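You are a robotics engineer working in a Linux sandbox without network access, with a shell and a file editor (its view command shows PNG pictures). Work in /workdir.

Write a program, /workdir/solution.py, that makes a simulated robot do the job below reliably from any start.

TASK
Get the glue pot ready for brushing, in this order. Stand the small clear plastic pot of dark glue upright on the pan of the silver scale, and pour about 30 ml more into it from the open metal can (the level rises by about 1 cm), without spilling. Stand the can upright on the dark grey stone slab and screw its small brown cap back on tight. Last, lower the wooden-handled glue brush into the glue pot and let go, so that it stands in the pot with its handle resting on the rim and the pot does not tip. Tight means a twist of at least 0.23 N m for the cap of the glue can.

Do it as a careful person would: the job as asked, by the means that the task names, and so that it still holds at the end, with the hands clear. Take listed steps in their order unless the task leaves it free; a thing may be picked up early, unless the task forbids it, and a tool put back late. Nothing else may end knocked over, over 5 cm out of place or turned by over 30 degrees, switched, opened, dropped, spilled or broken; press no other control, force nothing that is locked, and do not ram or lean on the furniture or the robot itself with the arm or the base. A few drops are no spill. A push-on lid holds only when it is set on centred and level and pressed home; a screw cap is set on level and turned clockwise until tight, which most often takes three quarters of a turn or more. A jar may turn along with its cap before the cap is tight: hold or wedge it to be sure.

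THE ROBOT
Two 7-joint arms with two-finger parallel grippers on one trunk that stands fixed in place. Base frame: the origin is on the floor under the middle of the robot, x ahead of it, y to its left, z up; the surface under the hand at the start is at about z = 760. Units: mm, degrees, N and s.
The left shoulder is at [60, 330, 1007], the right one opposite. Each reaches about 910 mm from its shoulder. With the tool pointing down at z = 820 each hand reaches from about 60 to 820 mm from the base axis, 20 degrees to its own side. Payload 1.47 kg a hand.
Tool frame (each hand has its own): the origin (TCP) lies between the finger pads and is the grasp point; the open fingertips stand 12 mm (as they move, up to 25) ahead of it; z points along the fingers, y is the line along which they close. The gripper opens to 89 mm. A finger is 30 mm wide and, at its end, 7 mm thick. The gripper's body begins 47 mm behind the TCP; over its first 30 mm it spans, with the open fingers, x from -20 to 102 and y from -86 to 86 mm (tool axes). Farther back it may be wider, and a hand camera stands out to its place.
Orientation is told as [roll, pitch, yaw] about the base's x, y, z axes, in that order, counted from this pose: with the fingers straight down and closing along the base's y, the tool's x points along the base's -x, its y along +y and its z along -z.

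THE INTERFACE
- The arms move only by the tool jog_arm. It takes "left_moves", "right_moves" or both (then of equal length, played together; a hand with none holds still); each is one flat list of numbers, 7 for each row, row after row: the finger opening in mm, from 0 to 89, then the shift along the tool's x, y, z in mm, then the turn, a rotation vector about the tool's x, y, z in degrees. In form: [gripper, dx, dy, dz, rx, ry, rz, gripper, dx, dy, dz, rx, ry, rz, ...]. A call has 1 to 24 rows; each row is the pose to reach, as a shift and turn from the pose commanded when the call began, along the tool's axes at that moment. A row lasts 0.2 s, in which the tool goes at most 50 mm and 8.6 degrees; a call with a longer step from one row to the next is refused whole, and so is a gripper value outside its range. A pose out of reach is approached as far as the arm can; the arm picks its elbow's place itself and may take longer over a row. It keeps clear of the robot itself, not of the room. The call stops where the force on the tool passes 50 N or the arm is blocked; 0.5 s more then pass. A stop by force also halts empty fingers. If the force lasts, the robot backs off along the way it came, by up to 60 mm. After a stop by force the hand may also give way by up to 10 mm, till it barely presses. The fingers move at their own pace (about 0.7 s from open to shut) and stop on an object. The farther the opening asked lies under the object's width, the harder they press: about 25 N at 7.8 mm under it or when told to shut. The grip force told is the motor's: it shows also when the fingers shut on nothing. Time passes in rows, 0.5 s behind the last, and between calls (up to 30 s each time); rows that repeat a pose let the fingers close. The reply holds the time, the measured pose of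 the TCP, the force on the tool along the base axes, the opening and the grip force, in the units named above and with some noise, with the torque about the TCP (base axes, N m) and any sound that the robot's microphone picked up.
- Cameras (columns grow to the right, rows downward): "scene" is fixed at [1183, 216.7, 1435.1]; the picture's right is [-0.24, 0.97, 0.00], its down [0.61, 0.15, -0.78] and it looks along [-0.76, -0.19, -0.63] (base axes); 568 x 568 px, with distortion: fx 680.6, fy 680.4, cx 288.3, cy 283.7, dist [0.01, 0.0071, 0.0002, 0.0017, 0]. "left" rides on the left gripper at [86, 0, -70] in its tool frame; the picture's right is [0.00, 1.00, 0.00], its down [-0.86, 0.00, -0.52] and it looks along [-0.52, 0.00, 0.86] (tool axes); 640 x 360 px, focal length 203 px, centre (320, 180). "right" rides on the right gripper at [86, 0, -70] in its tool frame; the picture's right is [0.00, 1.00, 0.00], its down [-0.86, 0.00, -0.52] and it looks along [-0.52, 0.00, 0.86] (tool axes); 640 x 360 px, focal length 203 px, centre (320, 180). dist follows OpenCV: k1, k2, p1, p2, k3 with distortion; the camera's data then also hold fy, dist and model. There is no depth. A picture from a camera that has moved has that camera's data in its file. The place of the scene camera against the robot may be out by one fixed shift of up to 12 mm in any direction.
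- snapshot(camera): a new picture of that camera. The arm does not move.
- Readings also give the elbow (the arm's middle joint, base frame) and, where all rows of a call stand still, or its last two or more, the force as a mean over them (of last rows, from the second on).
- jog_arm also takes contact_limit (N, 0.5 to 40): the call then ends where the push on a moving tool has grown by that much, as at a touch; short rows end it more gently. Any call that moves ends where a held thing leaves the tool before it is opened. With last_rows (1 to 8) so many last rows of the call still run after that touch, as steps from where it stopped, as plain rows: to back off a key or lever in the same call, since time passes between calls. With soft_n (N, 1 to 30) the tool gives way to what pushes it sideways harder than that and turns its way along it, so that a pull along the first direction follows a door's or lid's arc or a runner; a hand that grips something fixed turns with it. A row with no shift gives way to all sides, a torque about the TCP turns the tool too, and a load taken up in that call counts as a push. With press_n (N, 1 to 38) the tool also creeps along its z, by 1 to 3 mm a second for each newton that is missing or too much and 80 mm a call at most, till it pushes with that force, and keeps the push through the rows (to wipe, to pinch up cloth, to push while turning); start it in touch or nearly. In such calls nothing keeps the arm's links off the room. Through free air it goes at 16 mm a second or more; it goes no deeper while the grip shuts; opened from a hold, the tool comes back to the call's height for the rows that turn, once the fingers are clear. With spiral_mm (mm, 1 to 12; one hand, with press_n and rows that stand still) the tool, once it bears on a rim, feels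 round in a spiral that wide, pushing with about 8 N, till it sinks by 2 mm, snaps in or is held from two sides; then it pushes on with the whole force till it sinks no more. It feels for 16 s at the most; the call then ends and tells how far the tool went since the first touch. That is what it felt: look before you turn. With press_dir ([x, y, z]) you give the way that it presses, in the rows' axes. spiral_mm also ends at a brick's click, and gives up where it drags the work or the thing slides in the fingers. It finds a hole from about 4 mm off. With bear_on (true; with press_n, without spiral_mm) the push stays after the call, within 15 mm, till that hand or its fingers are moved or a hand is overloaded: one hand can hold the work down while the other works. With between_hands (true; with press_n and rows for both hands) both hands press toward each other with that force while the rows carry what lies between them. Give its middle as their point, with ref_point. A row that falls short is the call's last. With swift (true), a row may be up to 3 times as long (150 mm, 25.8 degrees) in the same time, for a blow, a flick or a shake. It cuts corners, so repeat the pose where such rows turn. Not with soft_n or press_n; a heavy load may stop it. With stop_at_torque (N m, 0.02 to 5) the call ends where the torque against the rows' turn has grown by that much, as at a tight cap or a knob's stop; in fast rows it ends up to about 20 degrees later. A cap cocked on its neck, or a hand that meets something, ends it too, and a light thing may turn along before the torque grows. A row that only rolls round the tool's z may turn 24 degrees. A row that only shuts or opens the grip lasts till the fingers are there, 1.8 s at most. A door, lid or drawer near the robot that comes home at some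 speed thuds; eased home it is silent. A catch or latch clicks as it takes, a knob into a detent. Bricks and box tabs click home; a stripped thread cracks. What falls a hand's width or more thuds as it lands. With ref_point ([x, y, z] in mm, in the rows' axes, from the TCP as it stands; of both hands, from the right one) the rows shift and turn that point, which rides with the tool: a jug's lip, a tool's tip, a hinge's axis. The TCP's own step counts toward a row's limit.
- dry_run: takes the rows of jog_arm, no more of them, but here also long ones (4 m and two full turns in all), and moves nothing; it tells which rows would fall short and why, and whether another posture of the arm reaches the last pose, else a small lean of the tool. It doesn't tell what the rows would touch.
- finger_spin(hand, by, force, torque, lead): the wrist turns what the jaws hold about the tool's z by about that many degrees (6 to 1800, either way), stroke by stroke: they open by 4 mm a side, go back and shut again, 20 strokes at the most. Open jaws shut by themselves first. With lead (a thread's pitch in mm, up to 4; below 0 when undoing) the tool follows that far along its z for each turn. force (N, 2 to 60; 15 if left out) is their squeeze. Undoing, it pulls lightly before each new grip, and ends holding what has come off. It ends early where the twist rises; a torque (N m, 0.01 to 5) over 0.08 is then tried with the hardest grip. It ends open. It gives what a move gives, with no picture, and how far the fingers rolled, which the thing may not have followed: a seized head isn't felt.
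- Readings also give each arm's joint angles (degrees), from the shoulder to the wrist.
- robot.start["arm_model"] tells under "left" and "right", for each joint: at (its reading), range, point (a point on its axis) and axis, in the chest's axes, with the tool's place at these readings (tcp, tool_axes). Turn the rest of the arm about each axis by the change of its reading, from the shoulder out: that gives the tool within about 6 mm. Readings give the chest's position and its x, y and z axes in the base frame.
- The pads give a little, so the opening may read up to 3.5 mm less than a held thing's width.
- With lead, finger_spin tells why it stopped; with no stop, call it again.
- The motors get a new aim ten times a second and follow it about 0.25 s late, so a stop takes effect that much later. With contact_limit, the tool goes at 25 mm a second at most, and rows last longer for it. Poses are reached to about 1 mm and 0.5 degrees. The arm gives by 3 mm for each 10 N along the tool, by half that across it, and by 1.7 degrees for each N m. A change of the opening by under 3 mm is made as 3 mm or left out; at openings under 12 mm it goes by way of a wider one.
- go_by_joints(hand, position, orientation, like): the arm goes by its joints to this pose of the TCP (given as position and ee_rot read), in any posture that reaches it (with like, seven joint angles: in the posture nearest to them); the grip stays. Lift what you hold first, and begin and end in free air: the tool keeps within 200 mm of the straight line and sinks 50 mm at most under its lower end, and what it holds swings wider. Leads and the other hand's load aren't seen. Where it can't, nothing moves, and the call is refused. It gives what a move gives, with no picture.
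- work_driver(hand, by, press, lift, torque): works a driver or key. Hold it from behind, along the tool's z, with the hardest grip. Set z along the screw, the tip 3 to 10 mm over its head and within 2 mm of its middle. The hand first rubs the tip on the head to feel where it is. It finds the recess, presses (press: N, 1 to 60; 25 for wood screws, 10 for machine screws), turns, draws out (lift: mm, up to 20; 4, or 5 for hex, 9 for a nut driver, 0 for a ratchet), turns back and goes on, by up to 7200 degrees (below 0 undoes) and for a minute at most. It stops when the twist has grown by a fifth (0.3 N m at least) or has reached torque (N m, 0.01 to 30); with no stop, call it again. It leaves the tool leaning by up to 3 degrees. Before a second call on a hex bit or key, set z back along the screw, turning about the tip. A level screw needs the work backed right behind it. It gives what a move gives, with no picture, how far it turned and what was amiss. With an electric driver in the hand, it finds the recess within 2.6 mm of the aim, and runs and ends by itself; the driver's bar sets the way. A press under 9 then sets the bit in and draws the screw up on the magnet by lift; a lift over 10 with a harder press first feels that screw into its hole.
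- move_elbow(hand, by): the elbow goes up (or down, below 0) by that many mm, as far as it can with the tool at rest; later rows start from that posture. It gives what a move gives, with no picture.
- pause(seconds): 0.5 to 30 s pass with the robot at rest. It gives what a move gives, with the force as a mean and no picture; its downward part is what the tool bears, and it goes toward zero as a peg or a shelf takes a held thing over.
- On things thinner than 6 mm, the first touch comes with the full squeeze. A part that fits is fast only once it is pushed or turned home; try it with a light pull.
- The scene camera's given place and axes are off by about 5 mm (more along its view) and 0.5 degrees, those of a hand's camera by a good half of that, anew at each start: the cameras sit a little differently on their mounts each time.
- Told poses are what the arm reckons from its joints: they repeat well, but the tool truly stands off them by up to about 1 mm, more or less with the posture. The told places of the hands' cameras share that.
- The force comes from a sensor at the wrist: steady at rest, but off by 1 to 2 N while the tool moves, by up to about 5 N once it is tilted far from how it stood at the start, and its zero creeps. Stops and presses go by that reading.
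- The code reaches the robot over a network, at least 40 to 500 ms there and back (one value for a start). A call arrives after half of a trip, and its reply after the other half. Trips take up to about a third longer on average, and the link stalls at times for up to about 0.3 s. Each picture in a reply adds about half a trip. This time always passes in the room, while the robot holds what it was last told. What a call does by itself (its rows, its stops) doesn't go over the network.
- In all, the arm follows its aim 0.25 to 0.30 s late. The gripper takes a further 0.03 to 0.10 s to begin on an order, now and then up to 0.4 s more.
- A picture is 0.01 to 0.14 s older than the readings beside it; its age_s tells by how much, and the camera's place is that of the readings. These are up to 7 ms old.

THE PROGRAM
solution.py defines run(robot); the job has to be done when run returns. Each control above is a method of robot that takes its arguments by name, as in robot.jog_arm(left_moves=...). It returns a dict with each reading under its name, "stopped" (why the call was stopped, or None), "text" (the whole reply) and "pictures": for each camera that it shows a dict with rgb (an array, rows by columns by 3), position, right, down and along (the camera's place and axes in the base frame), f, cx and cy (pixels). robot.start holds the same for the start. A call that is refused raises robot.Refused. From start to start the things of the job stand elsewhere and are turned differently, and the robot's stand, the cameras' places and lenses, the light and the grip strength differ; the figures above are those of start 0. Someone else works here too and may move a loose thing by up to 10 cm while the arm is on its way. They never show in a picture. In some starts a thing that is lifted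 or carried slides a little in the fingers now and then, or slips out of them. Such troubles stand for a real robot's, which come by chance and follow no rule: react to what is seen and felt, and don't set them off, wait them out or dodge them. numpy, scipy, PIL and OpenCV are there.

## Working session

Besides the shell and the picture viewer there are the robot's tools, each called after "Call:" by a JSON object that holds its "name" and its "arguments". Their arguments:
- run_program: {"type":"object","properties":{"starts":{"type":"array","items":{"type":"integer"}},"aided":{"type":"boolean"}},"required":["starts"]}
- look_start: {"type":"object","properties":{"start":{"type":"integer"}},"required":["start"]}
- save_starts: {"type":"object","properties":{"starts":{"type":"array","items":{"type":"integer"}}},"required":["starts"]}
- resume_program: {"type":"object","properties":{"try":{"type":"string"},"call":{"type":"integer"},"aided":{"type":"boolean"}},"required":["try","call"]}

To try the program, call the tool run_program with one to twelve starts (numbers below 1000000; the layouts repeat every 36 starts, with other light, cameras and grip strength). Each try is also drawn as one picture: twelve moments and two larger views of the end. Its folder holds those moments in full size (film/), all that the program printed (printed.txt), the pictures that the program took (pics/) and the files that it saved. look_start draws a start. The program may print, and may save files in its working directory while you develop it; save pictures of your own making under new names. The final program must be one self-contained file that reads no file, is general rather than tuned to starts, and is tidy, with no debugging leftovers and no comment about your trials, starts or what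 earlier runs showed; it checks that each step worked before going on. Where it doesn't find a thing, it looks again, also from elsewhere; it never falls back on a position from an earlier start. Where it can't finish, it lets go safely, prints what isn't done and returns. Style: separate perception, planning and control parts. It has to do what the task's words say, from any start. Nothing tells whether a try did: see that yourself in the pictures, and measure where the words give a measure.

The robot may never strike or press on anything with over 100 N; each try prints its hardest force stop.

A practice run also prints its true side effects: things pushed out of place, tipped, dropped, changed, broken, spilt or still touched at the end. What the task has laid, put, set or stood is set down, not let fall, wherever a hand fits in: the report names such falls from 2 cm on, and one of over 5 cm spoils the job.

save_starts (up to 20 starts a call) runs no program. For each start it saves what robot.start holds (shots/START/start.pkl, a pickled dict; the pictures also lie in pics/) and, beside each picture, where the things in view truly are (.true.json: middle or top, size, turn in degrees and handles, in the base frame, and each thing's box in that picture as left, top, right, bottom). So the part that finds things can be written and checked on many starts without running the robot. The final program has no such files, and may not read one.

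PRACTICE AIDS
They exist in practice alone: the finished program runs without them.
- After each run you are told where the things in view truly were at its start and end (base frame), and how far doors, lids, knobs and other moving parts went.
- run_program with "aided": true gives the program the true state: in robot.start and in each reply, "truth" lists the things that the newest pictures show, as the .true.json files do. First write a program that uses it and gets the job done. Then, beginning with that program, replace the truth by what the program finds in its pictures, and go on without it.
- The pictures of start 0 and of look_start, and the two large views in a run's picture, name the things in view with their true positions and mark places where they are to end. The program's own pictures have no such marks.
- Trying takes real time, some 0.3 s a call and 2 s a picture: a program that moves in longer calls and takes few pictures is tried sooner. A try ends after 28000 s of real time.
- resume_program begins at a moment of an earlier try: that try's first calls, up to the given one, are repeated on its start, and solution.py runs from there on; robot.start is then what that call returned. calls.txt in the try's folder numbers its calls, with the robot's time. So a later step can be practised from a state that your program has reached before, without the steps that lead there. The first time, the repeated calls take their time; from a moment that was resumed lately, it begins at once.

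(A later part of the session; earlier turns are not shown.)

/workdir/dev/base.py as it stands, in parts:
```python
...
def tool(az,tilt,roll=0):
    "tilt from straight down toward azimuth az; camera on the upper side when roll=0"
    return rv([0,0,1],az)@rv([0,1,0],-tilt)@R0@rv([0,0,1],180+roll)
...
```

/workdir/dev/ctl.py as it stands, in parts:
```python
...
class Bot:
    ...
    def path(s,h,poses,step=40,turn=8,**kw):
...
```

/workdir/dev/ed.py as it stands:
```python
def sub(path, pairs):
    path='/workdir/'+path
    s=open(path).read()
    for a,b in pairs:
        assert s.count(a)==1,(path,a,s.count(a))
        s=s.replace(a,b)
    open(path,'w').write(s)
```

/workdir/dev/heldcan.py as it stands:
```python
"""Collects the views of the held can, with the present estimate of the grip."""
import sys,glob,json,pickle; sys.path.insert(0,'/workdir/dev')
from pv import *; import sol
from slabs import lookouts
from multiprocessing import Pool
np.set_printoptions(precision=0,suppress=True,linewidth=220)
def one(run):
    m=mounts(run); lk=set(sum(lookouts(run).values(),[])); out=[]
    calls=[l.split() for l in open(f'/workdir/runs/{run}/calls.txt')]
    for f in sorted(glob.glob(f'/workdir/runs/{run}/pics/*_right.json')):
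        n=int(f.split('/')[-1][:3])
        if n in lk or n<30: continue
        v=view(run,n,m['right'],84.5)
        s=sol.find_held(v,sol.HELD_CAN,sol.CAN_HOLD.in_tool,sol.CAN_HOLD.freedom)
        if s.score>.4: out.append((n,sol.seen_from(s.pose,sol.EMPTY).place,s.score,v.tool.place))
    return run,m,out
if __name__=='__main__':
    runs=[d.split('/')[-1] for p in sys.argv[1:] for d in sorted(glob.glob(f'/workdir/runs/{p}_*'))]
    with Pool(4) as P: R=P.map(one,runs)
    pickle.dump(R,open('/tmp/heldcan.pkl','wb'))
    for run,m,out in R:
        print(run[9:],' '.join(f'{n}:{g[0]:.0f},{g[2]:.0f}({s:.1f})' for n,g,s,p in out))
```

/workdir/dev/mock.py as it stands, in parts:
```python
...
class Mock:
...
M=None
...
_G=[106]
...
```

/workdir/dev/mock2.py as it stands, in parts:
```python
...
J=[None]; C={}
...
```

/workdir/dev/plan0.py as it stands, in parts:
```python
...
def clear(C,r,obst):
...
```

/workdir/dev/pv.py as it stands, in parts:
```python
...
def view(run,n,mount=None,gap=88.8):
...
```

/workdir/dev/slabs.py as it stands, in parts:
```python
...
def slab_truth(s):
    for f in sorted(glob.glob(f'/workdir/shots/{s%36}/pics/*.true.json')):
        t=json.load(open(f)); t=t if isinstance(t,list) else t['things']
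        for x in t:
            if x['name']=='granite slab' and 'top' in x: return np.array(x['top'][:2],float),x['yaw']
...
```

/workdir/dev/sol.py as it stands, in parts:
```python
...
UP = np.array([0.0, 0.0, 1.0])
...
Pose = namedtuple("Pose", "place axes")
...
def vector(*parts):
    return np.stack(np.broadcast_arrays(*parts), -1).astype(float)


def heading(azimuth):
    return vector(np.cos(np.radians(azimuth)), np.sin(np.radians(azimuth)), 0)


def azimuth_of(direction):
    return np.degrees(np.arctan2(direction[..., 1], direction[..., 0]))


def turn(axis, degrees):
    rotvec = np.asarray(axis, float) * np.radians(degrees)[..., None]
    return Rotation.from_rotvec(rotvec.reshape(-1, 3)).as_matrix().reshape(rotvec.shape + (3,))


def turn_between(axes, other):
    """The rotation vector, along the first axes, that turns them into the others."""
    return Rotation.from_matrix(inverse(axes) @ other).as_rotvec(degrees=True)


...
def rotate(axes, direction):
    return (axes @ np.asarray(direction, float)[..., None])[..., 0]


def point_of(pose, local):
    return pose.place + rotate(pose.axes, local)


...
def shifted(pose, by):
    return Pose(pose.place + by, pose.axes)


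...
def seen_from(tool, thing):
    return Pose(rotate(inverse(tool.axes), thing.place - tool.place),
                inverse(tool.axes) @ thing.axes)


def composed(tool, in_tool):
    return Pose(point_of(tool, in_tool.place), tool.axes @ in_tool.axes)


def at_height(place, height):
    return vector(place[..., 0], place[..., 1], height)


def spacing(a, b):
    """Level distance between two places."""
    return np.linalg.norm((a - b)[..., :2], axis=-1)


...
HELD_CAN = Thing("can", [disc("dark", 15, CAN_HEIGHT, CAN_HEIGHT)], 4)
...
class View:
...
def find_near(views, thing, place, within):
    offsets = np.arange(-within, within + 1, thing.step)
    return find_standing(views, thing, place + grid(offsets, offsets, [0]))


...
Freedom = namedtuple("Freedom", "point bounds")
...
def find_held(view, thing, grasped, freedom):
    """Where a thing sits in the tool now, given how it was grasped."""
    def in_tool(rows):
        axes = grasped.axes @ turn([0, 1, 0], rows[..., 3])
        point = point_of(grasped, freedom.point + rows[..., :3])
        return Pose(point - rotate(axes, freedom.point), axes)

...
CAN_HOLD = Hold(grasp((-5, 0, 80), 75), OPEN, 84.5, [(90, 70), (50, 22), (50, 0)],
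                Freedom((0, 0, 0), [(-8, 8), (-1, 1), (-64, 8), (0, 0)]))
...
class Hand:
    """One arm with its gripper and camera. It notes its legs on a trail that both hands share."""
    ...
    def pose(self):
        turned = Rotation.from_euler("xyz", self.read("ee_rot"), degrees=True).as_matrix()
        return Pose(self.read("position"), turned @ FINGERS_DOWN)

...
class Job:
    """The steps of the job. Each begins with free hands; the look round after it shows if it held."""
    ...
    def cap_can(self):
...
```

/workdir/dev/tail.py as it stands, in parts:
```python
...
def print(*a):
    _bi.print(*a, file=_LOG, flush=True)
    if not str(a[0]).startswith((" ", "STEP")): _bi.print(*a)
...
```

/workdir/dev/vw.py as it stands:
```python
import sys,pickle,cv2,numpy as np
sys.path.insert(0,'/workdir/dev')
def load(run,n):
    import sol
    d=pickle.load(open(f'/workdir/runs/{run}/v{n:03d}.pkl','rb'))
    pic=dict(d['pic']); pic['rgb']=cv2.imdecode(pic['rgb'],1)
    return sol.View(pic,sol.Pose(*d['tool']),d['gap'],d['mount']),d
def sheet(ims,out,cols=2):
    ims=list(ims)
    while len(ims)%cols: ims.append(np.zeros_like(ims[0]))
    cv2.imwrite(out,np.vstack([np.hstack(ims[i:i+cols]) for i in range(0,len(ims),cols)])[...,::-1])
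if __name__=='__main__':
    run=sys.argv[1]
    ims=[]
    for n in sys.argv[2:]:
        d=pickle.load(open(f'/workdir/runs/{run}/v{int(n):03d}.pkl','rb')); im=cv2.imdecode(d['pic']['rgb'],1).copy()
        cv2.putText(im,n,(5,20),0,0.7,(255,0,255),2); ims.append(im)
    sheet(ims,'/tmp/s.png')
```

View /tmp/s.png

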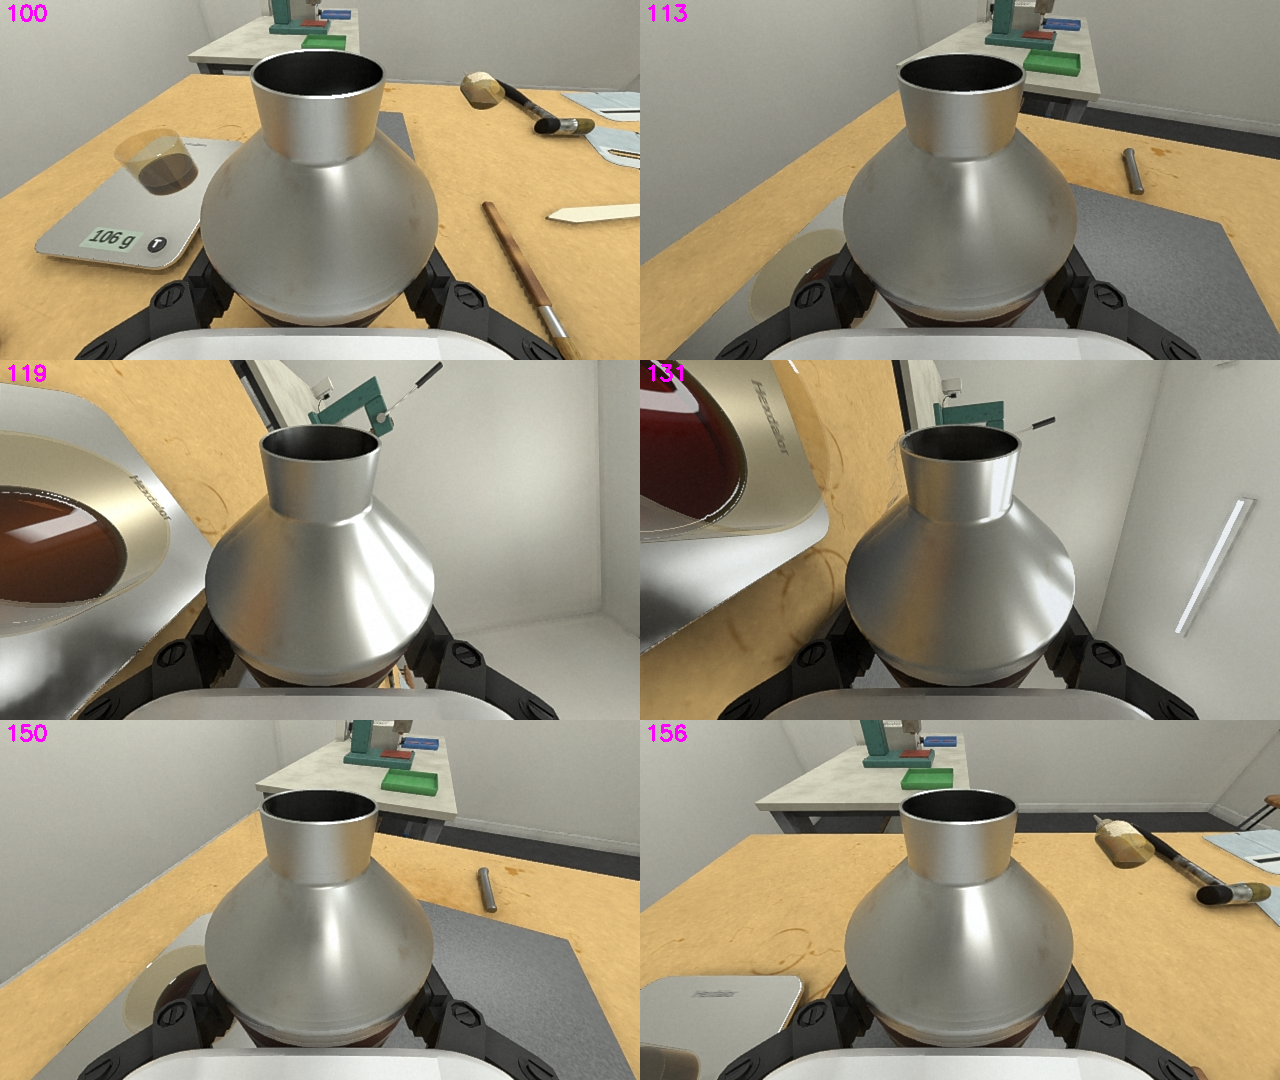

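```bash
cd /workdir; cat > dev/pivot.py <<'E'
"""Tries other freedoms for the held can on the collected views."""
import sys,pickle,time; sys.path.insert(0,'/workdir/dev')
from pv import *; import sol
from multiprocessing import Pool
F=eval(sys.argv[1])
def one(item):
    run,m,out=item; txt=[]
    for n,g,s0,p in out:
        if g[0]>0 or s0<.48: continue
        v=view(run,n,m['right'],84.5)
        s=sol.find_held(v,sol.HELD_CAN,sol.CAN_HOLD.in_tool,F)
        grip=sol.seen_from(s.pose,sol.EMPTY).place; piv=sol.turn_between(sol.CAN_HOLD.in_tool.axes,s.pose.axes)[1]
        txt.append(f'{grip[0]:.0f},{grip[2]:.0f},{piv:+.0f}({s.score*10:.0f})')
    return f'{run[9:]:4s} '+' '.join(txt)
if __name__=='__main__':
    with Pool(2) as P: print('\n'.join(P.map(one,pickle.load(open('/tmp/heldcan.pkl','rb')))))
E
time OMP_NUM_THREADS=1 python dev/pivot.py "sol.Freedom((-5,0,80),[(-4,4),(-1,1),(-64,8),(-16,16)])"
```

```text
111  -5,81,-0(9) -5,81,-0(8) -4,81,+0(8) -3,80,+1(8) -3,81,+1(8) -7,81,-1(8) -5,81,-0(8) -3,81,+0(8) -6,81,-1(8) -6,81,-1(8) -6,85,+0(8)
113  -3,81,+2(8) -3,82,+2(8) -3,82,+2(8) -4,82,+1(7) -7,82,+1(7) -9,83,+0(7) -4,82,+1(7) -5,82,+1(7) -3,82,+2(8) -3,81,+2(8) -2,83,+3(8) -2,83,+3(8)
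117  -4,80,+1(9) -3,80,+2(9) -7,84,+1(8) -6,84,+1(8) -7,84,+1(8) -6,84,+3(8) -5,84,+3(8) -5,84,+4(8) -3,84,+4(7) -6,84,+3(7) -2,83,+4(8)
118  -7,82,+0(8) -6,82,+1(8) -8,83,-0(8) -6,82,+0(7) -7,82,+0(8) -8,83,+0(8) -8,83,-0(8) -8,83,-0(8) -8,83,+0(8) -7,89,+0(8) -7,89,+0(8) -7,89,+0(7)
122  -6,81,+0(8) -6,81,+0(8) -10,83,+1(8) -3,85,+5(6) -4,85,+4(8) -4,85,+5(8) -4,86,+5(7) -4,86,+6(8) -4,86,+6(8) -4,86,+6(8) -4,86,+6(8)
125  -4,82,+1(8) -6,82,+1(8) -3,81,+2(8) -6,83,+1(7) -5,83,+1(8) -8,83,+0(8) -6,83,+1(8) -8,83,+0(8) -9,83,+0(8) -7,86,+1(8) -4,85,+2(8) -6,85,+1(8)
129  -2,81,+2(8) -2,81,+2(8) -3,81,+1(8) -6,86,+1(7) -6,86,+1(8) -7,86,+1(8) -7,86,+1(8) -7,87,+1(8) -9,87,+1(8) -9,87,+1(8) -4,89,+3(7)
156  -2,81,+1(8) -5,81,+0(8) -2,81,+1(8) -5,81,+0(7) -6,81,-0(7) -7,82,-0(8) -7,82,-0(8) -7,82,-0(8) -4,81,+1(8) -5,81,+1(8) -7,83,+0(8)
157  -4,82,+1(8) -4,82,+1(8) -6,82,+1(8) -6,82,+1(8) -5,82,+1(9) -5,82,+1(8) -6,82,+1(8) -6,82,+1(9) -6,82,+1(9) -7,82,-0(8) -7,82,-0(8) -5,82,+1(8)
163  -8,81,-0(8) -7,81,-0(8) -4,80,+1(8) -4,80,+1(7) -9,81,-0(8) -9,81,-0(8) -8,81,-0(8) -9,81,-1(8) -9,81,-1(8) -9,81,-1(8) -9,81,-1(8) -4,80,+1(8)
199  -2,81,+1(8) -2,81,+1(8) -3,81,+1(8) -7,81,-1(7) -3,81,+1(8) -4,81,+1(8) -3,81,+1(8) -3,81,+1(8) -3,81,+1(8) -3,81,+1(8) -7,81,-1(8)
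204  -9,83,-1(8) -9,83,-1(8) -7,82,+0(8) -9,83,-1(8) -9,83,-1(9) -10,83,-1(8) -9,83,-1(8) -9,83,-1(8) -9,83,-1(9) -2,81,+2(8) -2,81,+2(8) -7,82,-0(8)
109  -6,81,+0(8) -6,81,+0(8) -5,81,+0(8) -6,81,+0(7) -5,81,+0(8) -3,81,+1(8) -7,82,-0(8) -6,81,+0(8) -6,81,+0(8) -6,81,-0(8) -6,81,+0(8)
114  -4,81,+0(8) -4,81,+0(8) -3,81,+0(8) -4,81,+0(7) -5,82,-0(7) -3,81,+1(7) -5,81,+0(7) -4,81,+0(7) -2,81,+0(8) -3,81,+0(8) -5,82,-0(8)
120  -6,81,+0(8) -6,81,+0(8) -5,81,+0(8) -4,80,+1(7) -6,81,+0(8) -7,81,-0(8) -6,81,+0(8) -6,81,+0(8) -6,81,-0(8) -7,81,-0(8) -8,81,-0(8)
121  -8,83,-0(8) -8,83,-0(8) -9,83,-1(8) -7,83,-0(7) -8,83,-0(8) -8,83,-0(8) -8,83,-0(8) -8,83,-0(8) -9,83,-0(8) -9,83,-0(8) -6,83,+1(8)
126  -4,81,+2(8) -4,80,+2(8) -4,80,+2(8) -4,80,+2(7) -5,80,+1(8) -7,81,+1(8) -6,81,+1(8) -5,81,+1(8) -5,81,+1(8) -4,80,+2(8) -4,80,+2(8) -3,80,+2(8)
127  -2,80,+1(8) -2,80,+1(8) -2,80,+1(8) -3,80,+1(7) -4,81,+4(6) -5,81,+4(7) -5,81,+4(7) -5,81,+4(6) -7,83,+4(8) -7,83,+4(8) -6,83,+4(8)
130  -5,81,+1(8) -5,81,+1(8) -6,82,+1(8) -5,81,+1(7) -6,82,+1(8) -6,82,+1(8) -6,81,+1(8) -6,81,+1(8) -5,81,+1(8) -5,81,+1(8) -5,81,+1(8)
132  -5,109,+1(7) -3,130,-2(7) -4,80,+2(8) -4,80,+2(8) -5,80,+1(8) -7,81,+1(7) -6,81,+3(7) -6,81,+2(7) -6,81,+2(7) -2,81,+3(7) -6,83,+4(8) -6,83,+4(8) -4,82,+5(8)
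138  -5,80,+1(8) -5,80,+1(8) -6,81,+1(8) -7,81,-0(7) -7,81,-0(8) -8,81,-0(8) -8,81,-0(8) -7,81,-0(8) -7,81,-0(8) -6,81,+1(8) -6,81,+1(8) -6,81,+0(8)
140  -3,81,+2(8) -3,81,+2(8) -7,85,-0(8) -6,85,-0(8) -6,85,-0(8) -7,85,-1(8) -5,84,+1(8) -7,85,-0(8) -7,85,-0(8) -7,85,-0(8) -7,85,-1(8)
143  -6,81,+1(8) -6,81,+1(8) -5,81,+2(8) -6,81,+1(7) -5,81,+1(8) -9,82,+0(8) -8,82,+1(8) -8,82,+1(8) -7,81,+1(8) -4,81,+2(8) -4,81,+2(8) -6,81,+1(8)
168  -2,80,+2(8) -2,80,+2(8) -5,81,+1(8) -3,80,+2(7) -7,81,+0(8) -8,81,+0(8) -4,81,+1(8) -3,80,+2(8) -5,81,+1(8) -5,81,+1(8) -4,81,+2(8)
real	0m42.022s
user	1m11.557s
sys	0m9.576s
```

```bash
cd /workdir; cat > dev/foot.py <<'E'
"""Where the can's foot was foretold by each freedom, against a later look at it on the slab."""
import sys,glob,json,pickle; sys.path.insert(0,'/workdir/dev')
from pv import *; import sol
from slabs import lookouts,slab_truth
from multiprocessing import Pool
OLD=sol.Freedom((0,0,0),[(-8,8),(-1,1),(-64,8),(0,0)])
FS=[OLD]+[sol.Freedom((-5,0,80),[x,(-1,1),(-64,8),(-16,16)]) for x in ((-4,4),(0,0))]
def one(item):
    run,m,out=item; t,yaw=slab_truth(int(run.split('start')[1]))
    ns=[n for n,g,s,p in out if g[0]<0 and s>.48]
    v0,v=(view(run,n,m['right'],84.5) for n in ns[-2:])
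    held=lambda v,F: sol.find_held(v,sol.HELD_CAN,sol.CAN_HOLD.in_tool,F).pose
    spot=sol.composed(v.tool,held(v0,OLD)).place; tool=sol.shifted(v.tool,spot-sol.composed(v.tool,held(v,OLD)).place)
    seen=None
    for f in sorted(glob.glob(f'/workdir/runs/{run}/pics/*_left.json')):
        n=int(f.split('/')[-1][:3]); p=np.array(json.load(open(f))['position'])
        if n>ns[-1] and 1105<p[2]<1135 and sol.spacing(p,spot)<110 and glob.glob(f'/workdir/runs/{run}/pics/{n-1:03d}_left.png'):
            s=sol.find_near([view(run,n,m['left'],36.5)],sol.CAN,sol.at_height(spot,790),50)
            if s.score>.5: seen=s.pose.place; break
    if seen is None: return run[9:]+' no look'
    fwd=sol.heading(sol.azimuth_of(v.tool.axes[:,2]))
    return f'{run[9:]:4s} '+' '.join('%6.1f'%(fwd@(seen-sol.composed(tool,held(v,F)).place)) for F in FS)
if __name__=='__main__':
    with Pool(2) as P: print('\n'.join(P.map(one,pickle.load(open('/tmp/heldcan.pkl','rb')))))
E
time OMP_NUM_THREADS=1 python dev/foot.py
```

```text
111    -3.6   -3.5   -2.5
113   -11.8    4.8    0.2
117   -15.5    3.3   -0.5
118     3.3    3.7    6.8
122   -24.7   -2.0   -4.8
125    -2.1    2.4    3.3
129   -15.2   -0.7   -2.6
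156    -0.0    0.1    2.7
157     0.9    4.8    4.5
163    -2.3    3.3    1.5
199     1.7   -0.8    1.9
204    -1.2   -1.8    2.4
109    -1.0   -0.3    0.6
114 no look
120     1.6   -0.5    3.8
121     2.2    6.1    6.8
126    -4.9    3.4    1.3
127    -6.4   -0.3    1.0
130    -4.0    1.1    0.8
132   -13.0    2.9    1.5
138    -1.3    0.2    2.2
140    -1.3   -3.2    0.7
143    -3.6    1.9    3.9
168    -3.7    3.2    1.5
real	0m8.039s
user	0m11.818s
sys	0m1.729s
```

```bash
cd /workdir; cat dev/mock2.py; cat dev/m2.sh; cat dev/ed.py; cat dev/build.sh
```

```text
"""Clearances of hands and loads from the things on the bench, on the kinematic stand-in."""
import sys; sys.path.insert(0,'/workdir/dev')
import mock; from mock import *
J=[None]; C={}
_init=Job.__init__
def init(s,r): _init(s,r); J[0]=s
Job.__init__=init
def dist(pts,o):
    a,b=beside(pts,o),pts[...,2]-o.top.place[2]
    return np.hypot(np.maximum(a,0),np.maximum(b,0))+np.minimum(np.maximum(a,b),0)
ring=lambda r,z:heading(np.arange(0,360,30.))*r+z*UP
SH={'cap':np.vstack([ring(18.5,0),ring(18.5,15)]),'brush':vector(np.arange(-31,140,10.),0,0),'glue pot':np.vstack([ring(34,0),ring(34,62)]),
    'can':np.vstack([ring(43,0),ring(43,60),ring(43,125),ring(16,166)])}
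_check=Mock.check
def check(s,h):
    _check(s,h); job=J[0]
    if job is None or POT not in job.bench: return
    hand=job.left if h=='left' else job.right; B=job.bench
    st=[f.f_code.co_name for f in (sys._getframe(k) for k in range(1,9))] if False else None
    c,r=s.H[h].arm.balls(s.q[h][None],s.gap[h])
    for thing in (POT,CAN,SCALE,SLAB):
        if thing not in B: continue
        obs=[Obstacle(Pose(point_of(B[t],top),B[t].axes),half,rad) for t,top,half,rad in Bench.BULK if t is thing]
        mine=(s.tag=='stand_pot' and thing is POT) or (thing is CAN and (s.tag=='top_up' and h=='right' or s.tag=='cap_can' and (h=='right' or s.pose(h).place[2]>950)))
        def note(w,d):
            k=(s.tag,h[0],w,thing.name); C[k]=min(C.get(k,(999,)),(round(d),tuple(s.pose(h).place.round())))
        if not mine and not (thing is CAN and s.tag=='top_up'): note('hand',min((dist(c[0],o)-r).min() for o in obs))
        if hand.load and not mine:
            nm=hand.load.thing.name; P=point_of(composed(s.pose(h),hand.in_tool),SH[nm])
            if nm=='brush' and thing in(POT,SCALE) and spacing(P[0],B[POT].place)<26: continue
            if (nm,thing) in(('glue pot',SCALE),('can',SLAB)): continue
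            note(nm,min(dist(P,o).min() for o in obs))
            if nm=='cap' and thing is POT: note('cap level',beside(P,obs[0]).min())
Mock.check=check
if __name__=='__main__':
  warnings.simplefilter('ignore')
  for n in eval(sys.argv[1]):
    sol.RANDOM=np.random.default_rng(n+1000*int(sys.argv[2])); mock._G[0]=106
    mock.M=M=Mock(n); rooms.clear(); C.clear(); J[0]=None; run(M)
    print(n,'can',J[0].bench[CAN].place[:2],' '.join(f'{k} {r:.0f}' for k,r in rooms if k in('cap','brace','capping')),'|','; '.join(f'{" ".join(k)} {v[0]}' for k,v in C.items() if v[0]<(40 if k[2]=='cap level' else 16 if k[0]=='stand_brush' and k[3]=='glue pot' else 25 if k[3] in('glue pot','can') else 6)),flush=True)
cd /workdir; (OMP_NUM_THREADS=1 python dev/mock2.py "$1[0::2]" $2 > /tmp/m0.txt 2>&1 & OMP_NUM_THREADS=1 python dev/mock2.py "$1[1::2]" $2 > /tmp/m1.txt 2>&1; wait); cat /tmp/m0.txt /tmp/m1.txt | grep -v "^Done" | cut -c1-250 | head -${3:-50}
def sub(path, pairs):
    path='/workdir/'+path
    s=open(path).read()
    for a,b in pairs:
        assert s.count(a)==1,(path,a,s.count(a))
        s=s.replace(a,b)
    open(path,'w').write(s)
# usage: build.sh [skip|full|final]
cd /workdir/src; python - "$1" <<'PY'
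import sys,glob
s="\n\n\n".join(open(f).read().strip("\n") for f in sorted(glob.glob("p*.py")))+"\n"
open("/workdir/dev/sol.py","w").write(s)
m=sys.argv[1]
if m in("skip","full"): open("/workdir/solution.py","w").write(s+f"\nSKIP_POUR = {m=='skip'}\n"+open("/workdir/dev/tail.py").read())
if m=="final": open("/workdir/solution.py","w").write(s)
PY
```

```bash
cd /workdir; cat dev/mock.py; grep -n "CAN_HOLD = " -A2 src/*.py
```

```text
"""Kinematic stand-in for the simulator: checks planning and clearances on all layouts."""
import sys,pickle,json,glob,time; sys.path.insert(0,'/workdir/dev')
import numpy as np; np.set_printoptions(precision=0,suppress=True,linewidth=220)
import sol; from sol import *
def truth(s):
    T={}
    for f in sorted(glob.glob(f'/workdir/shots/{s}/pics/*.true.json')):
        t=json.load(open(f)); t=t if isinstance(t,list) else t['things']
        for x in t: T[x['name']+('_top' if 'top' in x else '')]=x
    c=lambda k: np.array(T[k].get('centre') or T[k]['top'],float)[:2]
    P=lambda xy,yaw=0: upright(vector(*xy,TABLE),yaw)
    return {POT:P(c('glue pot')),CAN:P(c('refill can of glue')),CAP:P(c('cap of the glue can')),SLAB:P(c('granite slab_top'),T['granite slab_top']['yaw']),
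            SCALE:P(c('glue scale pan_top')-[18,0]),BRUSH:P(c('glue brush')-[54,0])}
class Mock:
    class Refused(Exception): pass
    def __init__(s,n):
        s.start=pickle.load(open(f'/workdir/shots/{n}/start.pkl','rb')); s.W=truth(n); s.log={}; s.tag='start'; s.t=0; s.strokes=0
        s.H={h:Hand(None,h,dict(s.start),[]) for h in('left','right')}
        s.q={h:np.array(s.start[h+'_joint angles']) for h in s.H}; s.gap={h:89. for h in s.H}; s.width={h:0 for h in s.H}
        s.cmd={h:s.pose(h) for h in s.H}
    def pose(s,h): t=s.H[h].arm.forward(s.q[h][None])[0]; return Pose(t.place[0],t.axes[0])
    def check(s,h):
        (a,ra),(b,rb)=(s.H[k].arm.balls(s.q[k][None],s.gap[k]) for k in('left','right'))
        d=(np.linalg.norm(a[0][:,None]-b[0],axis=-1)-ra[:,None]-rb).min()
        c,r=(a,ra) if h=='left' else (b,rb); arm=s.H[h].arm
        tab=(c[0,:,2]-r-TABLE)[r>=20].min(); mg=np.minimum(s.q[h]-arm.low,arm.high-s.q[h]).min()
        if d<8: print('  CLOSE',s.tag,sys._getframe(1).f_code.co_name,h,round(d),s.pose(h).place,s.q[h])
        e=s.log.setdefault(s.tag,[999,999,999]); e[:]=np.minimum(e,[d,tab,mg])
    def reply(s,stopped=None):
        o={'stopped':stopped}
        for h in s.H:
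            p=s.pose(h); o|={h+'_position':p.place,h+'_ee_rot':Rotation.from_matrix(p.axes@FINGERS_DOWN).as_euler('xyz',degrees=True),h+'_finger_gap':s.gap[h],h+'_joint angles':s.q[h],h+'_mean force':[0,0,-4.25*(s.gap[h]<86)],h+'_ft_torque':[0,0,(0.3 if h=='right' else -0.3)*(s.strokes==6)]}
        return o
    def pause(s,seconds): s.t+=seconds; return s.reply()
    def go_by_joints(s,hand,position,orientation,like):
        g=Pose(np.array(position),Rotation.from_euler('xyz',orientation,degrees=True).as_matrix()@FINGERS_DOWN); q0=s.q[hand]
        q1=s.H[hand].arm.solve(g,np.array([like]),10)[0][0]
        for f in np.linspace(0,1,20): s.q[hand]=q0+f*(q1-q0); s.check(hand)
        s.cmd[hand]=g; s.t+=1+np.abs(q1-q0).max()/30; return s.reply()
    def jog_arm(s,left_moves=None,right_moves=None,**opt):
        h='left' if left_moves else 'right'; rows=np.reshape(left_moves or right_moves,(-1,7)); c=s.cmd[h]
        st=np.diff(np.vstack([np.zeros(7),rows]),axis=0); assert len(rows)<=24 and np.linalg.norm(st[:,1:4],axis=1).max()<=50
        for r in rows:
            s.cmd[h]=composed(c,Pose(r[1:4],Rotation.from_rotvec(r[4:],degrees=True).as_matrix()))
            s.gap[h]=max(r[0],s.width[h]); s.q[h]=s.H[h].arm.solve(s.cmd[h],s.q[h][None],6)[0][0]; s.check(h)
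        s.strokes+='stop_at_torque' in opt; s.t+=0.2*len(rows)+0.8
        return s.reply()
M=None
Hand.look=lambda s:None; Hand.calibrate_camera=lambda s:None; Hand.check_load=lambda s,*a:None; Job.confirm=lambda s,t:None
Job.refind=lambda s,thing,hand,known,tol:known
def _lower(s,pose,force,depth=10): s.play([carrying(pose,s.in_tool)],step=4); return 0.
Hand.lower_onto=_lower
_shut=Hand.shut_on
def shut(s,thing,hold,pose): M.width[s.side]=hold.width; _shut(s,thing,hold,pose)
Hand.shut_on=shut
_grip=Hand.grip
def grip(s,o):
    if o>0 and M.strokes in(0,6): M.width[s.side]=0
    _grip(s,o)
Hand.grip=grip
def sight(s,thing,search,k=1):
    s.vantages,v=itertools.tee(s.vantages); next(v)
    if thing is CAN and M.tag=='top_up':
        list(v); [s.park(h,LOOKOUTS[h.side][0]) for h in s.hands]
    return s.bench[CAN] if thing is CAPPED_CAN else s.bench[POT]
Job.sight=sight
def find(s,thing,least_lookouts=1): s.sight(thing,None) if s.bench.get(POT) else None; s.bench.setdefault(thing,M.W[thing])
Job.find=find
def tighten(s,is_fresh):
    h=s.left; cap=h.load_pose; p=carrying(Pose(cap.place,turn(UP,-STROKE)@cap.axes),h.in_tool); h.play([p]); h.unload(); s.cap_tight=True
Job.tighten=tighten; sol.MOST_ROUNDS=8
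_G=[106]
def weigh(s): _G[0]+=6; return _G[0]
Job.weigh_pot=weigh
def dose(s,tipped,dosing):
    s.right.note_pose()
    for t in (80,95,108,100): s.right.play([carrying(tipped(t),s.right.in_tool)],step=15,spin=2.7)
    s.poured=DOSE
Job.dose=dose
sol.find_near=lambda views,thing,place,w: Sighting(upright(place,0),1.*(thing is CAP)); sol.shows_hollow=lambda *a:False
_ns=Job.next_step
def ns(s):
    r=_ns(s); M.tag=r.__name__ if r else 'end'; return r
Job.next_step=ns
_br=sol.best_route; rooms=[]
def br(*a,**k): r=_br(*a,**k); rooms.append((sys._getframe(1).f_code.co_name[5:],r.room)); return r
sol.best_route=br
_pc=sol.plan_can
def pc(*a): r=_pc(*a); rooms.append(('az',r[1].azimuth)); return r
sol.plan_can=pc
if __name__=='__main__':
  warnings.simplefilter('ignore')
  for n in eval(sys.argv[1]):
    M=Mock(n); rooms.clear(); t0=time.time(); run(M)
    print(n,f't{M.t:.0f}',' '.join(f'{k[-5:]}{np.array(v)}' for k,v in M.log.items() if k not in('start','end')),'|',' '.join(f'{k} {r:.0f}' for k,r in rooms if k!='rest' or r<30),f'{time.time()-t0:.0f}s',flush=True)
src/p2_planning.py:36:CAN_HOLD = Hold(grasp((-5, 0, 80), 75), OPEN, 84.5, [(90, 70), (50, 22), (50, 0)],
src/p2_planning.py-37-                Freedom((0, 0, 0), [(-8, 8), (-1, 1), (-64, 8), (0, 0)]))
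src/p2_planning.py-38-CAN_BRACE = Hold(grasp((-7, 0, 55), 82), OPEN, 84.5, [(110, 120), (60, 78), (60, 0)], None)
```

```bash
cd /workdir; cat > dev/mock3.py <<'E'
"""The pour and the setting down on the kinematic stand-in, with the can pivoted in the fingers."""
import sys; sys.path.insert(0,'/workdir/dev')
import mock2; from mock2 import *
PIV=float(sys.argv[2])
def cl(s,most):
    if s.load.thing is HELD_CAN:
        g=CAN_HOLD.in_tool; axes=g.axes@turn([0,1,0],PIV); p=vector(-5,0,80)
        s.in_tool=Pose(point_of(g,p-4*UP)-rotate(axes,p),axes)
Hand.check_load=cl
class Stop(Exception): pass
def stop(s): raise Stop
Job.cap_can=lambda s:stop(s); Job.cap_can.__name__='cap_can'
warnings.simplefilter('ignore')
for n in eval(sys.argv[1]):
    sol.RANDOM=np.random.default_rng(n); mock._G[0]=106
    mock.M=M=Mock(n); rooms.clear(); C.clear(); J[0]=None
    try: run(M)
    except Stop: pass
    print(n,np.array(M.log.get('top_up')),' '.join(f'{k} {r:.0f}' for k,r in rooms if k in('can','reading','setting')),'|','; '.join(f'{" ".join(k[1:])} {v[0]}' for k,v in C.items() if k[0]=='top_up' and v[0]<10),flush=True)
E
(OMP_NUM_THREADS=1 python dev/mock3.py "range(36)" 0 > /tmp/m0.txt 2>&1 & OMP_NUM_THREADS=1 python dev/mock3.py "range(36)" 10 > /tmp/m1.txt 2>&1; wait); paste -d'\n' /tmp/m0.txt /tmp/m1.txt | cut -c1-150 | head -100
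```

```text
0 [57. 43. 21.] can 40 reading 49 setting 49 | 
0 [57. 43.  9.] can 40 reading 49 setting 27 | 
1 [57. 43. 23.] can 36 reading 50 setting 50 | 
1 [57. 43. 15.] can 36 reading 50 setting 36 | 
2 [60. 43. 23.] can 32 reading 49 setting 50 | 
2 [60. 43. 22.] can 32 reading 49 setting 49 | 
3 [62. 43. 20.] can 41 reading 50 setting 49 | 
3 [62. 43. 11.] can 41 reading 50 setting 28 | 
4 [58. 43. 21.] can 38 reading 49 setting 50 | 
4 [58. 43.  6.] can 38 reading 49 setting 26 | 
5 [58. 43. 18.] can 36 reading 50 setting 50 | 
5 [95. 43.  9.] can 36 reading 50 setting 28 | 
6 [58. 43. 18.] can 34 reading 49 setting 50 | 
6 [58. 43.  7.] can 34 reading 49 setting 28 | 
7 [56. 43. 19.] can 37 reading 49 setting 50 | 
7 [56. 43. 15.] can 37 reading 49 setting 37 | 
8 [57. 43. 23.] can 30 reading 50 setting 50 | 
8 [57. 43. 11.] can 30 reading 50 setting 37 | 
9 [57. 43. 21.] can 38 reading 49 setting 50 | 
9 [60. 43. 13.] can 38 reading 49 setting 33 | 
10 [58. 43. 23.] can 33 reading 49 setting 50 | 
10 [58. 43. 12.] can 33 reading 49 setting 31 | 
11 [57. 43. 23.] can 33 reading 49 setting 50 | 
11 [57. 43. 17.] can 33 reading 49 setting 42 | 
12 [58. 43. 20.] can 39 reading 49 setting 50 | 
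12 [58. 43. 17.] can 39 reading 49 setting 38 | 
13 [57. 43. 19.] can 37 reading 50 setting 41 | 
13 [57. 43.  8.] can 37 reading 50 setting 20 | 
14 [58. 43. 23.] can 30 reading 49 setting 44 | 
14 [58. 43. 22.] can 30 reading 49 setting 41 | 
15 [58. 43. 18.] can 36 reading 49 setting 50 | 
15 [103.  43.  10.] can 36 reading 49 setting 28 | 
16 [57. 43. 23.] can 34 reading 49 setting 50 | 
16 [57. 43. 17.] can 34 reading 49 setting 43 | 
17 [57. 43. 14.] can 29 reading 49 setting 50 | 
17 [57. 43. 14.] can 29 reading 49 setting 44 | 
18 [59. 43. 18.] can 36 reading 49 setting 46 | 
18 [108.  43.   6.] can 36 reading 49 setting 24 | 
19 [58. 43. 22.] can 37 reading 50 setting 41 | 
19 [58. 43.  9.] can 37 reading 50 setting 28 | 
20 [57. 43. 17.] can 29 reading 49 setting 50 | 
20 [57. 43. 15.] can 29 reading 49 setting 49 | 
21 [58. 43. 16.] can 31 reading 50 setting 42 | 
21 [58. 43.  2.] can 31 reading 50 setting 18 | 
22 [57. 43. 20.] can 35 reading 49 setting 47 | 
22 [107.  43.   9.] can 35 reading 49 setting 29 | 
23 [56. 43. 21.] can 41 reading 49 setting 50 | 
23 [56. 43.  9.] can 41 reading 49 setting 29 | 
24 [57. 43. 20.] can 37 reading 49 setting 50 | 
24 [57. 43. 17.] can 37 reading 49 setting 39 | 
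25 [57. 43. 17.] can 33 reading 49 setting 46 | 
25 [57. 43.  3.] can 33 reading 49 setting 22 | 
26 [57. 43. 23.] can 34 reading 50 setting 50 | 
26 [57. 43. 12.] can 34 reading 50 setting 35 | 
27 [57. 43. 21.] can 33 reading 49 setting 49 | 
27 [57. 43.  8.] can 33 reading 49 setting 27 | 
28 [58. 43. 21.] can 41 reading 49 setting 50 | 
28 [58. 43.  9.] can 41 reading 49 setting 27 | 
29 [58. 43. 19.] can 38 reading 49 setting 50 | 
29 [58. 43. 13.] can 38 reading 49 setting 34 | 
30 [59. 43. 23.] can 39 reading 50 setting 50 | 
30 [59. 43. 14.] can 39 reading 50 setting 36 | 
31 [57. 43. 23.] can 34 reading 49 setting 50 | 
31 [57. 43. 21.] can 34 reading 49 setting 48 | 
32 [58. 43. 23.] can 34 reading 49 setting 50 | 
32 [58. 43. 13.] can 34 reading 49 setting 33 | 
33 [58. 43. 22.] can 40 reading 49 setting 50 | 
33 [58. 43. 10.] can 40 reading 49 setting 33 | 
34 [57. 43. 23.] can 41 reading 49 setting 50 | 
34 [57. 43. 15.] can 41 reading 49 setting 37 | 
35 [58. 43. 19.] can 35 reading 49 setting 50 | 
35 [117.  43.   5.] can 35 reading 49 setting 27 | 
```

```bash
cd /workdir; python - <<'E'
import sys; sys.path.insert(0,'dev')
from ed import sub
sub('src/p2_planning.py',[("Freedom((0, 0, 0), [(-8, 8), (-1, 1), (-64, 8), (0, 0)]))","Freedom((-5, 0, 80), [(0, 0), (-1, 1), (-64, 8), (-8, 16)]))")])
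E
sh dev/build.sh final; diff solution.py dev/final_034.py; OMP_NUM_THREADS=1 python dev/pivot.py "sol.CAN_HOLD.freedom"
```

```text
558c558
<                 Freedom((-5, 0, 80), [(0, 0), (-1, 1), (-64, 8), (-8, 16)]))
---
>                 Freedom((0, 0, 0), [(-8, 8), (-1, 1), (-64, 8), (0, 0)]))
111  -5,81,-0(9) -5,81,-0(8) -5,81,-0(8) -5,81,-0(8) -5,81,-0(8) -5,81,-0(8) -5,81,-0(8) -5,81,-0(8) -5,81,-0(8) -5,81,-0(8) -5,85,+0(8)
113  -5,82,+1(8) -5,82,+1(8) -5,82,+1(8) -5,82,+1(7) -5,82,+1(7) -5,82,+1(7) -5,82,+1(7) -5,82,+1(7) -5,82,+1(8) -5,82,+1(8) -5,83,+3(8) -5,83,+3(8)
117  -5,81,+1(9) -5,81,+1(8) -5,84,+1(8) -5,84,+1(8) -5,84,+1(8) -5,84,+3(8) -5,84,+3(8) -5,84,+3(8) -5,84,+4(7) -5,84,+4(7) -5,84,+4(8)
118  -5,82,+1(8) -5,82,+1(8) -5,82,+1(8) -5,82,+1(7) -5,82,+1(8) -5,82,+1(8) -5,82,+1(8) -5,82,+1(8) -5,82,+1(8) -5,88,+1(8) -5,88,+1(8) -5,88,+1(7)
122  -5,81,+0(8) -5,81,+0(8) -5,82,+2(8) -5,85,+4(6) -5,85,+4(8) -5,85,+4(8) -6,86,+5(8) -6,86,+5(8) -6,86,+5(8) -6,86,+5(8) -6,86,+5(7)
125  -5,82,+1(8) -5,82,+1(8) -5,82,+1(8) -5,82,+1(7) -5,82,+1(8) -5,82,+1(8) -5,82,+1(8) -5,83,+1(8) -5,82,+1(8) -5,85,+1(8) -5,85,+1(8) -5,85,+1(8)
129  -5,81,+1(8) -5,81,+1(8) -5,81,+1(8) -5,86,+2(7) -5,86,+2(8) -5,86,+2(8) -5,86,+2(8) -5,86,+2(8) -5,86,+2(8) -5,86,+2(8) -5,89,+3(7)
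156  -5,81,+0(8) -5,81,+0(8) -5,81,+0(8) -5,81,+0(7) -5,81,+0(7) -5,81,+0(8) -5,81,+0(8) -5,81,+0(8) -5,81,+1(8) -5,81,+1(8) -5,82,+1(8)
157  -5,82,+1(8) -5,82,+1(8) -5,82,+1(8) -5,82,+1(8) -5,82,+1(9) -5,82,+1(8) -5,82,+1(8) -5,82,+1(9) -5,82,+1(9) -5,82,+1(8) -5,82,+1(8) -5,82,+1(8)
163  -5,81,+1(8) -5,81,+1(8) -5,80,+1(8) -5,80,+1(7) -5,80,+1(8) -5,80,+1(8) -5,80,+1(8) -5,80,+1(8) -5,80,+1(8) -5,80,+1(8) -5,80,+1(8) -5,80,+1(8)
199  -5,81,+0(8) -5,81,+0(8) -5,81,+0(8) -5,81,+0(7) -5,81,+0(8) -5,81,+0(8) -5,81,+0(8) -5,81,+0(8) -5,81,+0(8) -5,81,+0(8) -5,81,+0(8)
204  -5,82,+1(8) -5,82,+1(8) -5,82,+1(8) -5,82,+1(8) -5,82,+1(9) -5,82,+1(8) -5,82,+1(8) -5,82,+1(9) -5,82,+1(9) -5,82,+1(8) -5,82,+1(8) -5,82,+1(8)
109  -5,81,+0(8) -5,81,+1(8) -5,81,+1(8) -5,81,+1(7) -5,81,+1(8) -5,81,+1(8) -5,81,+1(8) -5,81,+1(8) -5,81,+1(8) -5,81,+1(8) -5,81,+0(8)
114  -5,82,+0(8) -5,82,-0(8) -5,82,-0(8) -5,81,+0(6) -5,82,-0(7) -5,82,+0(7) -5,82,-0(7) -5,82,+0(7) -5,82,+0(8) -5,82,+0(8) -5,81,-0(8)
120  -5,81,+1(8) -5,81,+1(8) -5,81,+1(8) -5,80,+0(7) -5,80,+0(8) -5,81,+1(8) -5,80,+0(8) -5,80,+0(8) -5,81,+0(8) -5,81,+0(8) -5,81,+0(8)
121  -5,82,+1(8) -5,82,+1(8) -5,82,+1(8) -5,82,+1(7) -5,82,+1(8) -5,82,+1(8) -5,82,+1(8) -5,82,+1(8) -5,82,+1(8) -5,82,+1(8) -5,83,+1(8)
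126  -5,81,+2(8) -5,81,+2(8) -5,81,+1(8) -5,81,+1(7) -5,80,+1(8) -5,81,+1(8) -5,81,+1(8) -5,81,+1(8) -5,81,+1(8) -5,81,+1(8) -5,81,+1(8) -5,81,+2(8)
127  -5,81,+1(8) -5,81,+1(8) -5,81,+1(8) -5,81,+0(7) -5,81,+4(6) -5,81,+4(7) -5,81,+4(7) -5,81,+4(7) -5,83,+5(8) -5,83,+5(8) -5,83,+4(8)
130  -5,81,+1(8) -5,81,+1(8) -5,81,+1(8) -5,81,+1(7) -5,81,+1(8) -5,81,+1(8) -5,81,+1(8) -5,81,+1(8) -5,81,+1(8) -5,81,+1(8) -5,81,+1(8)
132  -6,109,+1(7) -3,130,-2(7) -5,80,+1(8) -5,80,+1(8) -5,80,+1(8) -5,80,+1(7) -5,81,+3(7) -5,81,+3(7) -5,81,+3(7) -5,81,+3(7) -5,82,+4(8) -5,82,+4(8) -5,82,+4(8)
138  -5,81,+1(8) -5,81,+1(8) -5,80,+1(8) -5,80,+1(7) -5,80,+1(8) -5,80,+1(8) -5,80,+1(8) -5,80,+1(8) -5,80,+1(8) -5,80,+1(8) -5,80,+1(8) -5,80,+1(8)
140  -5,81,+1(8) -5,81,+1(8) -5,84,+1(8) -5,84,+0(8) -5,84,+0(8) -5,84,+0(8) -5,84,+0(8) -5,84,+0(8) -5,84,+1(8) -5,84,+1(8) -5,84,+1(8)
143  -5,81,+2(8) -5,81,+2(8) -5,81,+2(8) -5,81,+1(7) -5,81,+1(8) -5,81,+1(7) -5,81,+2(8) -5,81,+2(8) -5,81,+2(8) -5,81,+2(8) -5,81,+2(8) -5,81,+2(8)
168  -5,81,+1(8) -5,81,+1(8) -5,81,+1(8) -5,81,+1(7) -5,81,+1(8) -5,81,+1(8) -5,81,+1(8) -5,81,+1(8) -5,81,+1(8) -5,81,+1(8) -5,81,+1(8)
```

Call:
{"name": "run_program", "arguments": {"starts": [122,117]}}

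```text
start 122: the program ran to its end; ended at 347 s after 225 calls; force stops 0; side effects: none; picture: runs/035_start122/film.png
truly, at the start (base frame, mm): glue pot middle [531.0, 227.0, 791.0], turned 146.0 degrees; glue scale pan top [718.0, 270.0, 778.0], turned -90.0 degrees; refill can of glue middle [587.0, 33.0, 843.0], turned -89.0 degrees; granite slab top [827.0, 11.0, 789.0], turned 89.0 degrees; glue brush middle [645.0, -180.0, 765.0], turned 90.0 degrees; glue pot top [531.0, 227.0, 764.0], turned 146.0 degrees; cap of the glue can middle [530.0, -180.0, 767.0], turned 90.0 degrees; lid of the glue pot middle [490.0, 330.0, 766.0], turned 90.0 degrees
truly, at the end (base frame, mm): glue pot middle [714.0, 257.0, 809.0], turned 146.0 degrees; glue scale pan top [718.0, 270.0, 778.0], turned -90.0 degrees; refill can of glue middle [779.0, 23.0, 873.0], turned -76.0 degrees; glue brush middle [737.0, 241.0, 848.0], turned 97.0 degrees; glue pot top [714.0, 257.0, 782.0], turned 146.0 degrees; nozzle cap of the new glue bottle middle [470.0, -550.0, 898.0], turned 90.0 degrees; new glue bottle middle [470.0, -550.0, 819.0], turned 90.0 degrees; crepe rubber block middle [490.0, -430.0, 769.0], turned 90.0 degrees; lid of the glue pot middle [490.0, 330.0, 766.0], turned 90.0 degrees; glue scale tare button middle [614.0, 215.0, 779.0], slid to -0.0 (shut 0.0, open 2.0); cap of the glue can middle [779.0, 23.0, 951.0], turned -145.0 degrees; glue scale middle [700.0, 270.0, 769.0], turned -90.0 degrees
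truly, parts that move: glue scale tare button slides from 0 (shut) to 2 (open) mm: -0 at the start, -0 to -0 on the way, -0 at the end
Done: the pot has had 30 ml of glue.

start 117: the program ran to its end; ended at 405 s after 249 calls; force stops 0; side effects: none; picture: runs/035_start117/film.png
truly, at the start (base frame, mm): glue pot middle [472.0, 63.0, 791.0], turned -109.0 degrees; glue scale pan top [668.0, 170.0, 778.0], turned -90.0 degrees; refill can of glue middle [516.0, -193.0, 843.0], turned -91.0 degrees; granite slab top [743.0, -108.0, 789.0], turned 161.0 degrees; glue brush middle [595.0, -280.0, 765.0], turned 90.0 degrees; glue pot top [472.0, 63.0, 764.0], turned -109.0 degrees; cap of the glue can middle [480.0, -280.0, 767.0], turned 90.0 degrees; glue scale tare button middle [564.0, 115.0, 779.0], slid to -0.0 (shut 0.0, open 2.0); lid of the glue pot middle [440.0, 230.0, 766.0], turned 90.0 degrees; crepe rubber block middle [440.0, -530.0, 769.0], turned 90.0 degrees; glue scale middle [650.0, 170.0, 769.0], turned -90.0 degrees; blunt bone folder middle [680.0, -420.0, 763.0], turned 102.0 degrees; granite slab middle [743.0, -108.0, 775.0], turned 161.0 degrees
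truly, at the end (base frame, mm): glue pot middle [660.0, 161.0, 809.0], turned -109.0 degrees; glue scale pan top [668.0, 170.0, 778.0], turned -90.0 degrees; refill can of glue middle [697.0, -81.0, 873.0], turned -83.0 degrees; granite slab top [743.0, -108.0, 789.0], turned 161.0 degrees; glue brush middle [666.0, 189.0, 849.0], turned 110.0 degrees; glue pot top [660.0, 161.0, 782.0], turned -109.0 degrees; nozzle cap of the new glue bottle middle [420.0, -650.0, 898.0], turned 90.0 degrees; lid of the glue pot middle [440.0, 230.0, 766.0], turned 90.0 degrees; crepe rubber block middle [440.0, -530.0, 769.0], turned 90.0 degrees; glue scale tare button middle [564.0, 115.0, 779.0], slid to -0.0 (shut 0.0, open 2.0); glue scale middle [650.0, 170.0, 769.0], turned -90.0 degrees; new glue bottle middle [420.0, -650.0, 819.0], turned 90.0 degrees; cap of the glue can middle [697.0, -81.0, 951.0], turned -104.0 degrees
truly, parts that move: glue scale tare button slides from 0 (shut) to 2 (open) mm: -0 at the start, -0 to -0 on the way, -0 at the end
Setback: the can has moved in the fingers.
Done: the pot has had 30 ml of glue.
```

```bash
cd /workdir; cp /tmp/heldcan.pkl /tmp/heldcan_034.pkl; OMP_NUM_THREADS=1 python dev/heldcan.py 035; OMP_NUM_THREADS=1 python dev/pivot.py "sol.CAN_HOLD.freedom"; ls runs/035_start117/pics | grep right.png | tr '\n' ' ' | cut -c1-900
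```

```text
117 54:-6,87(0.5) 63:-4,121(0.7) 85:-13,104(0.4) 87:-6,86(0.6) 94:-5,81(0.9) 97:-5,81(0.9) 108:-5,82(0.8) 114:-5,82(0.7) 122:-5,83(0.7) 126:-5,83(0.7) 131:-5,83(0.7) 135:-5,83(0.7) 146:-6,86(0.7) 148:-6,86(0.7) 151:-6,86(0.8) 191:-11,103(0.4) 270:5,133(0.5) 272:5,133(0.5) 274:5,134(0.5)
122 60:-6,86(0.5) 68:-5,81(0.8) 71:-5,81(0.8) 81:-5,81(0.8) 87:-5,81(0.7) 95:-5,81(0.7) 99:-5,81(0.8) 104:-5,81(0.8) 108:-5,81(0.8) 119:-5,81(0.8) 121:-5,81(0.8) 125:-5,81(0.8) 244:6,136(0.4) 246:5,137(0.4)
117  -6,87,+10(5) -4,121,-1(7) -6,86,+9(6) -5,81,+0(9) -5,81,+0(9) -5,82,+2(8) -5,82,+2(7) -5,83,+4(7) -5,83,+4(7) -5,83,+4(7) -5,83,+4(7) -6,86,+5(7) -6,86,+5(7) -6,86,+5(8)
122  -6,86,+9(5) -5,81,+1(8) -5,81,+1(8) -5,81,+1(8) -5,81,+1(7) -5,81,+1(7) -5,81,+1(8) -5,81,+1(8) -5,81,+1(8) -5,81,+1(8) -5,81,+1(8) -5,81,+1(8)
000_right.png 002_right.png 004_right.png 009_right.png 025_right.png 039_right.png 044_right.png 050_right.png 052_right.png 054_right.png 063_right.png 073_right.png 078_right.png 083_right.png 085_right.png 087_right.png 094_right.png 097_right.png 108_right.png 114_right.png 122_right.png 126_right.png 131_right.png 135_right.png 146_right.png 148_right.png 151_right.png 160_right.png 165_right.png 189_right.png 191_right.png 193_right.png 246_right.png 250_right.png 257_right.png 259_right.png 261_right.png 270_right.png 272_right.png 274_right.png 286_right.png 
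```

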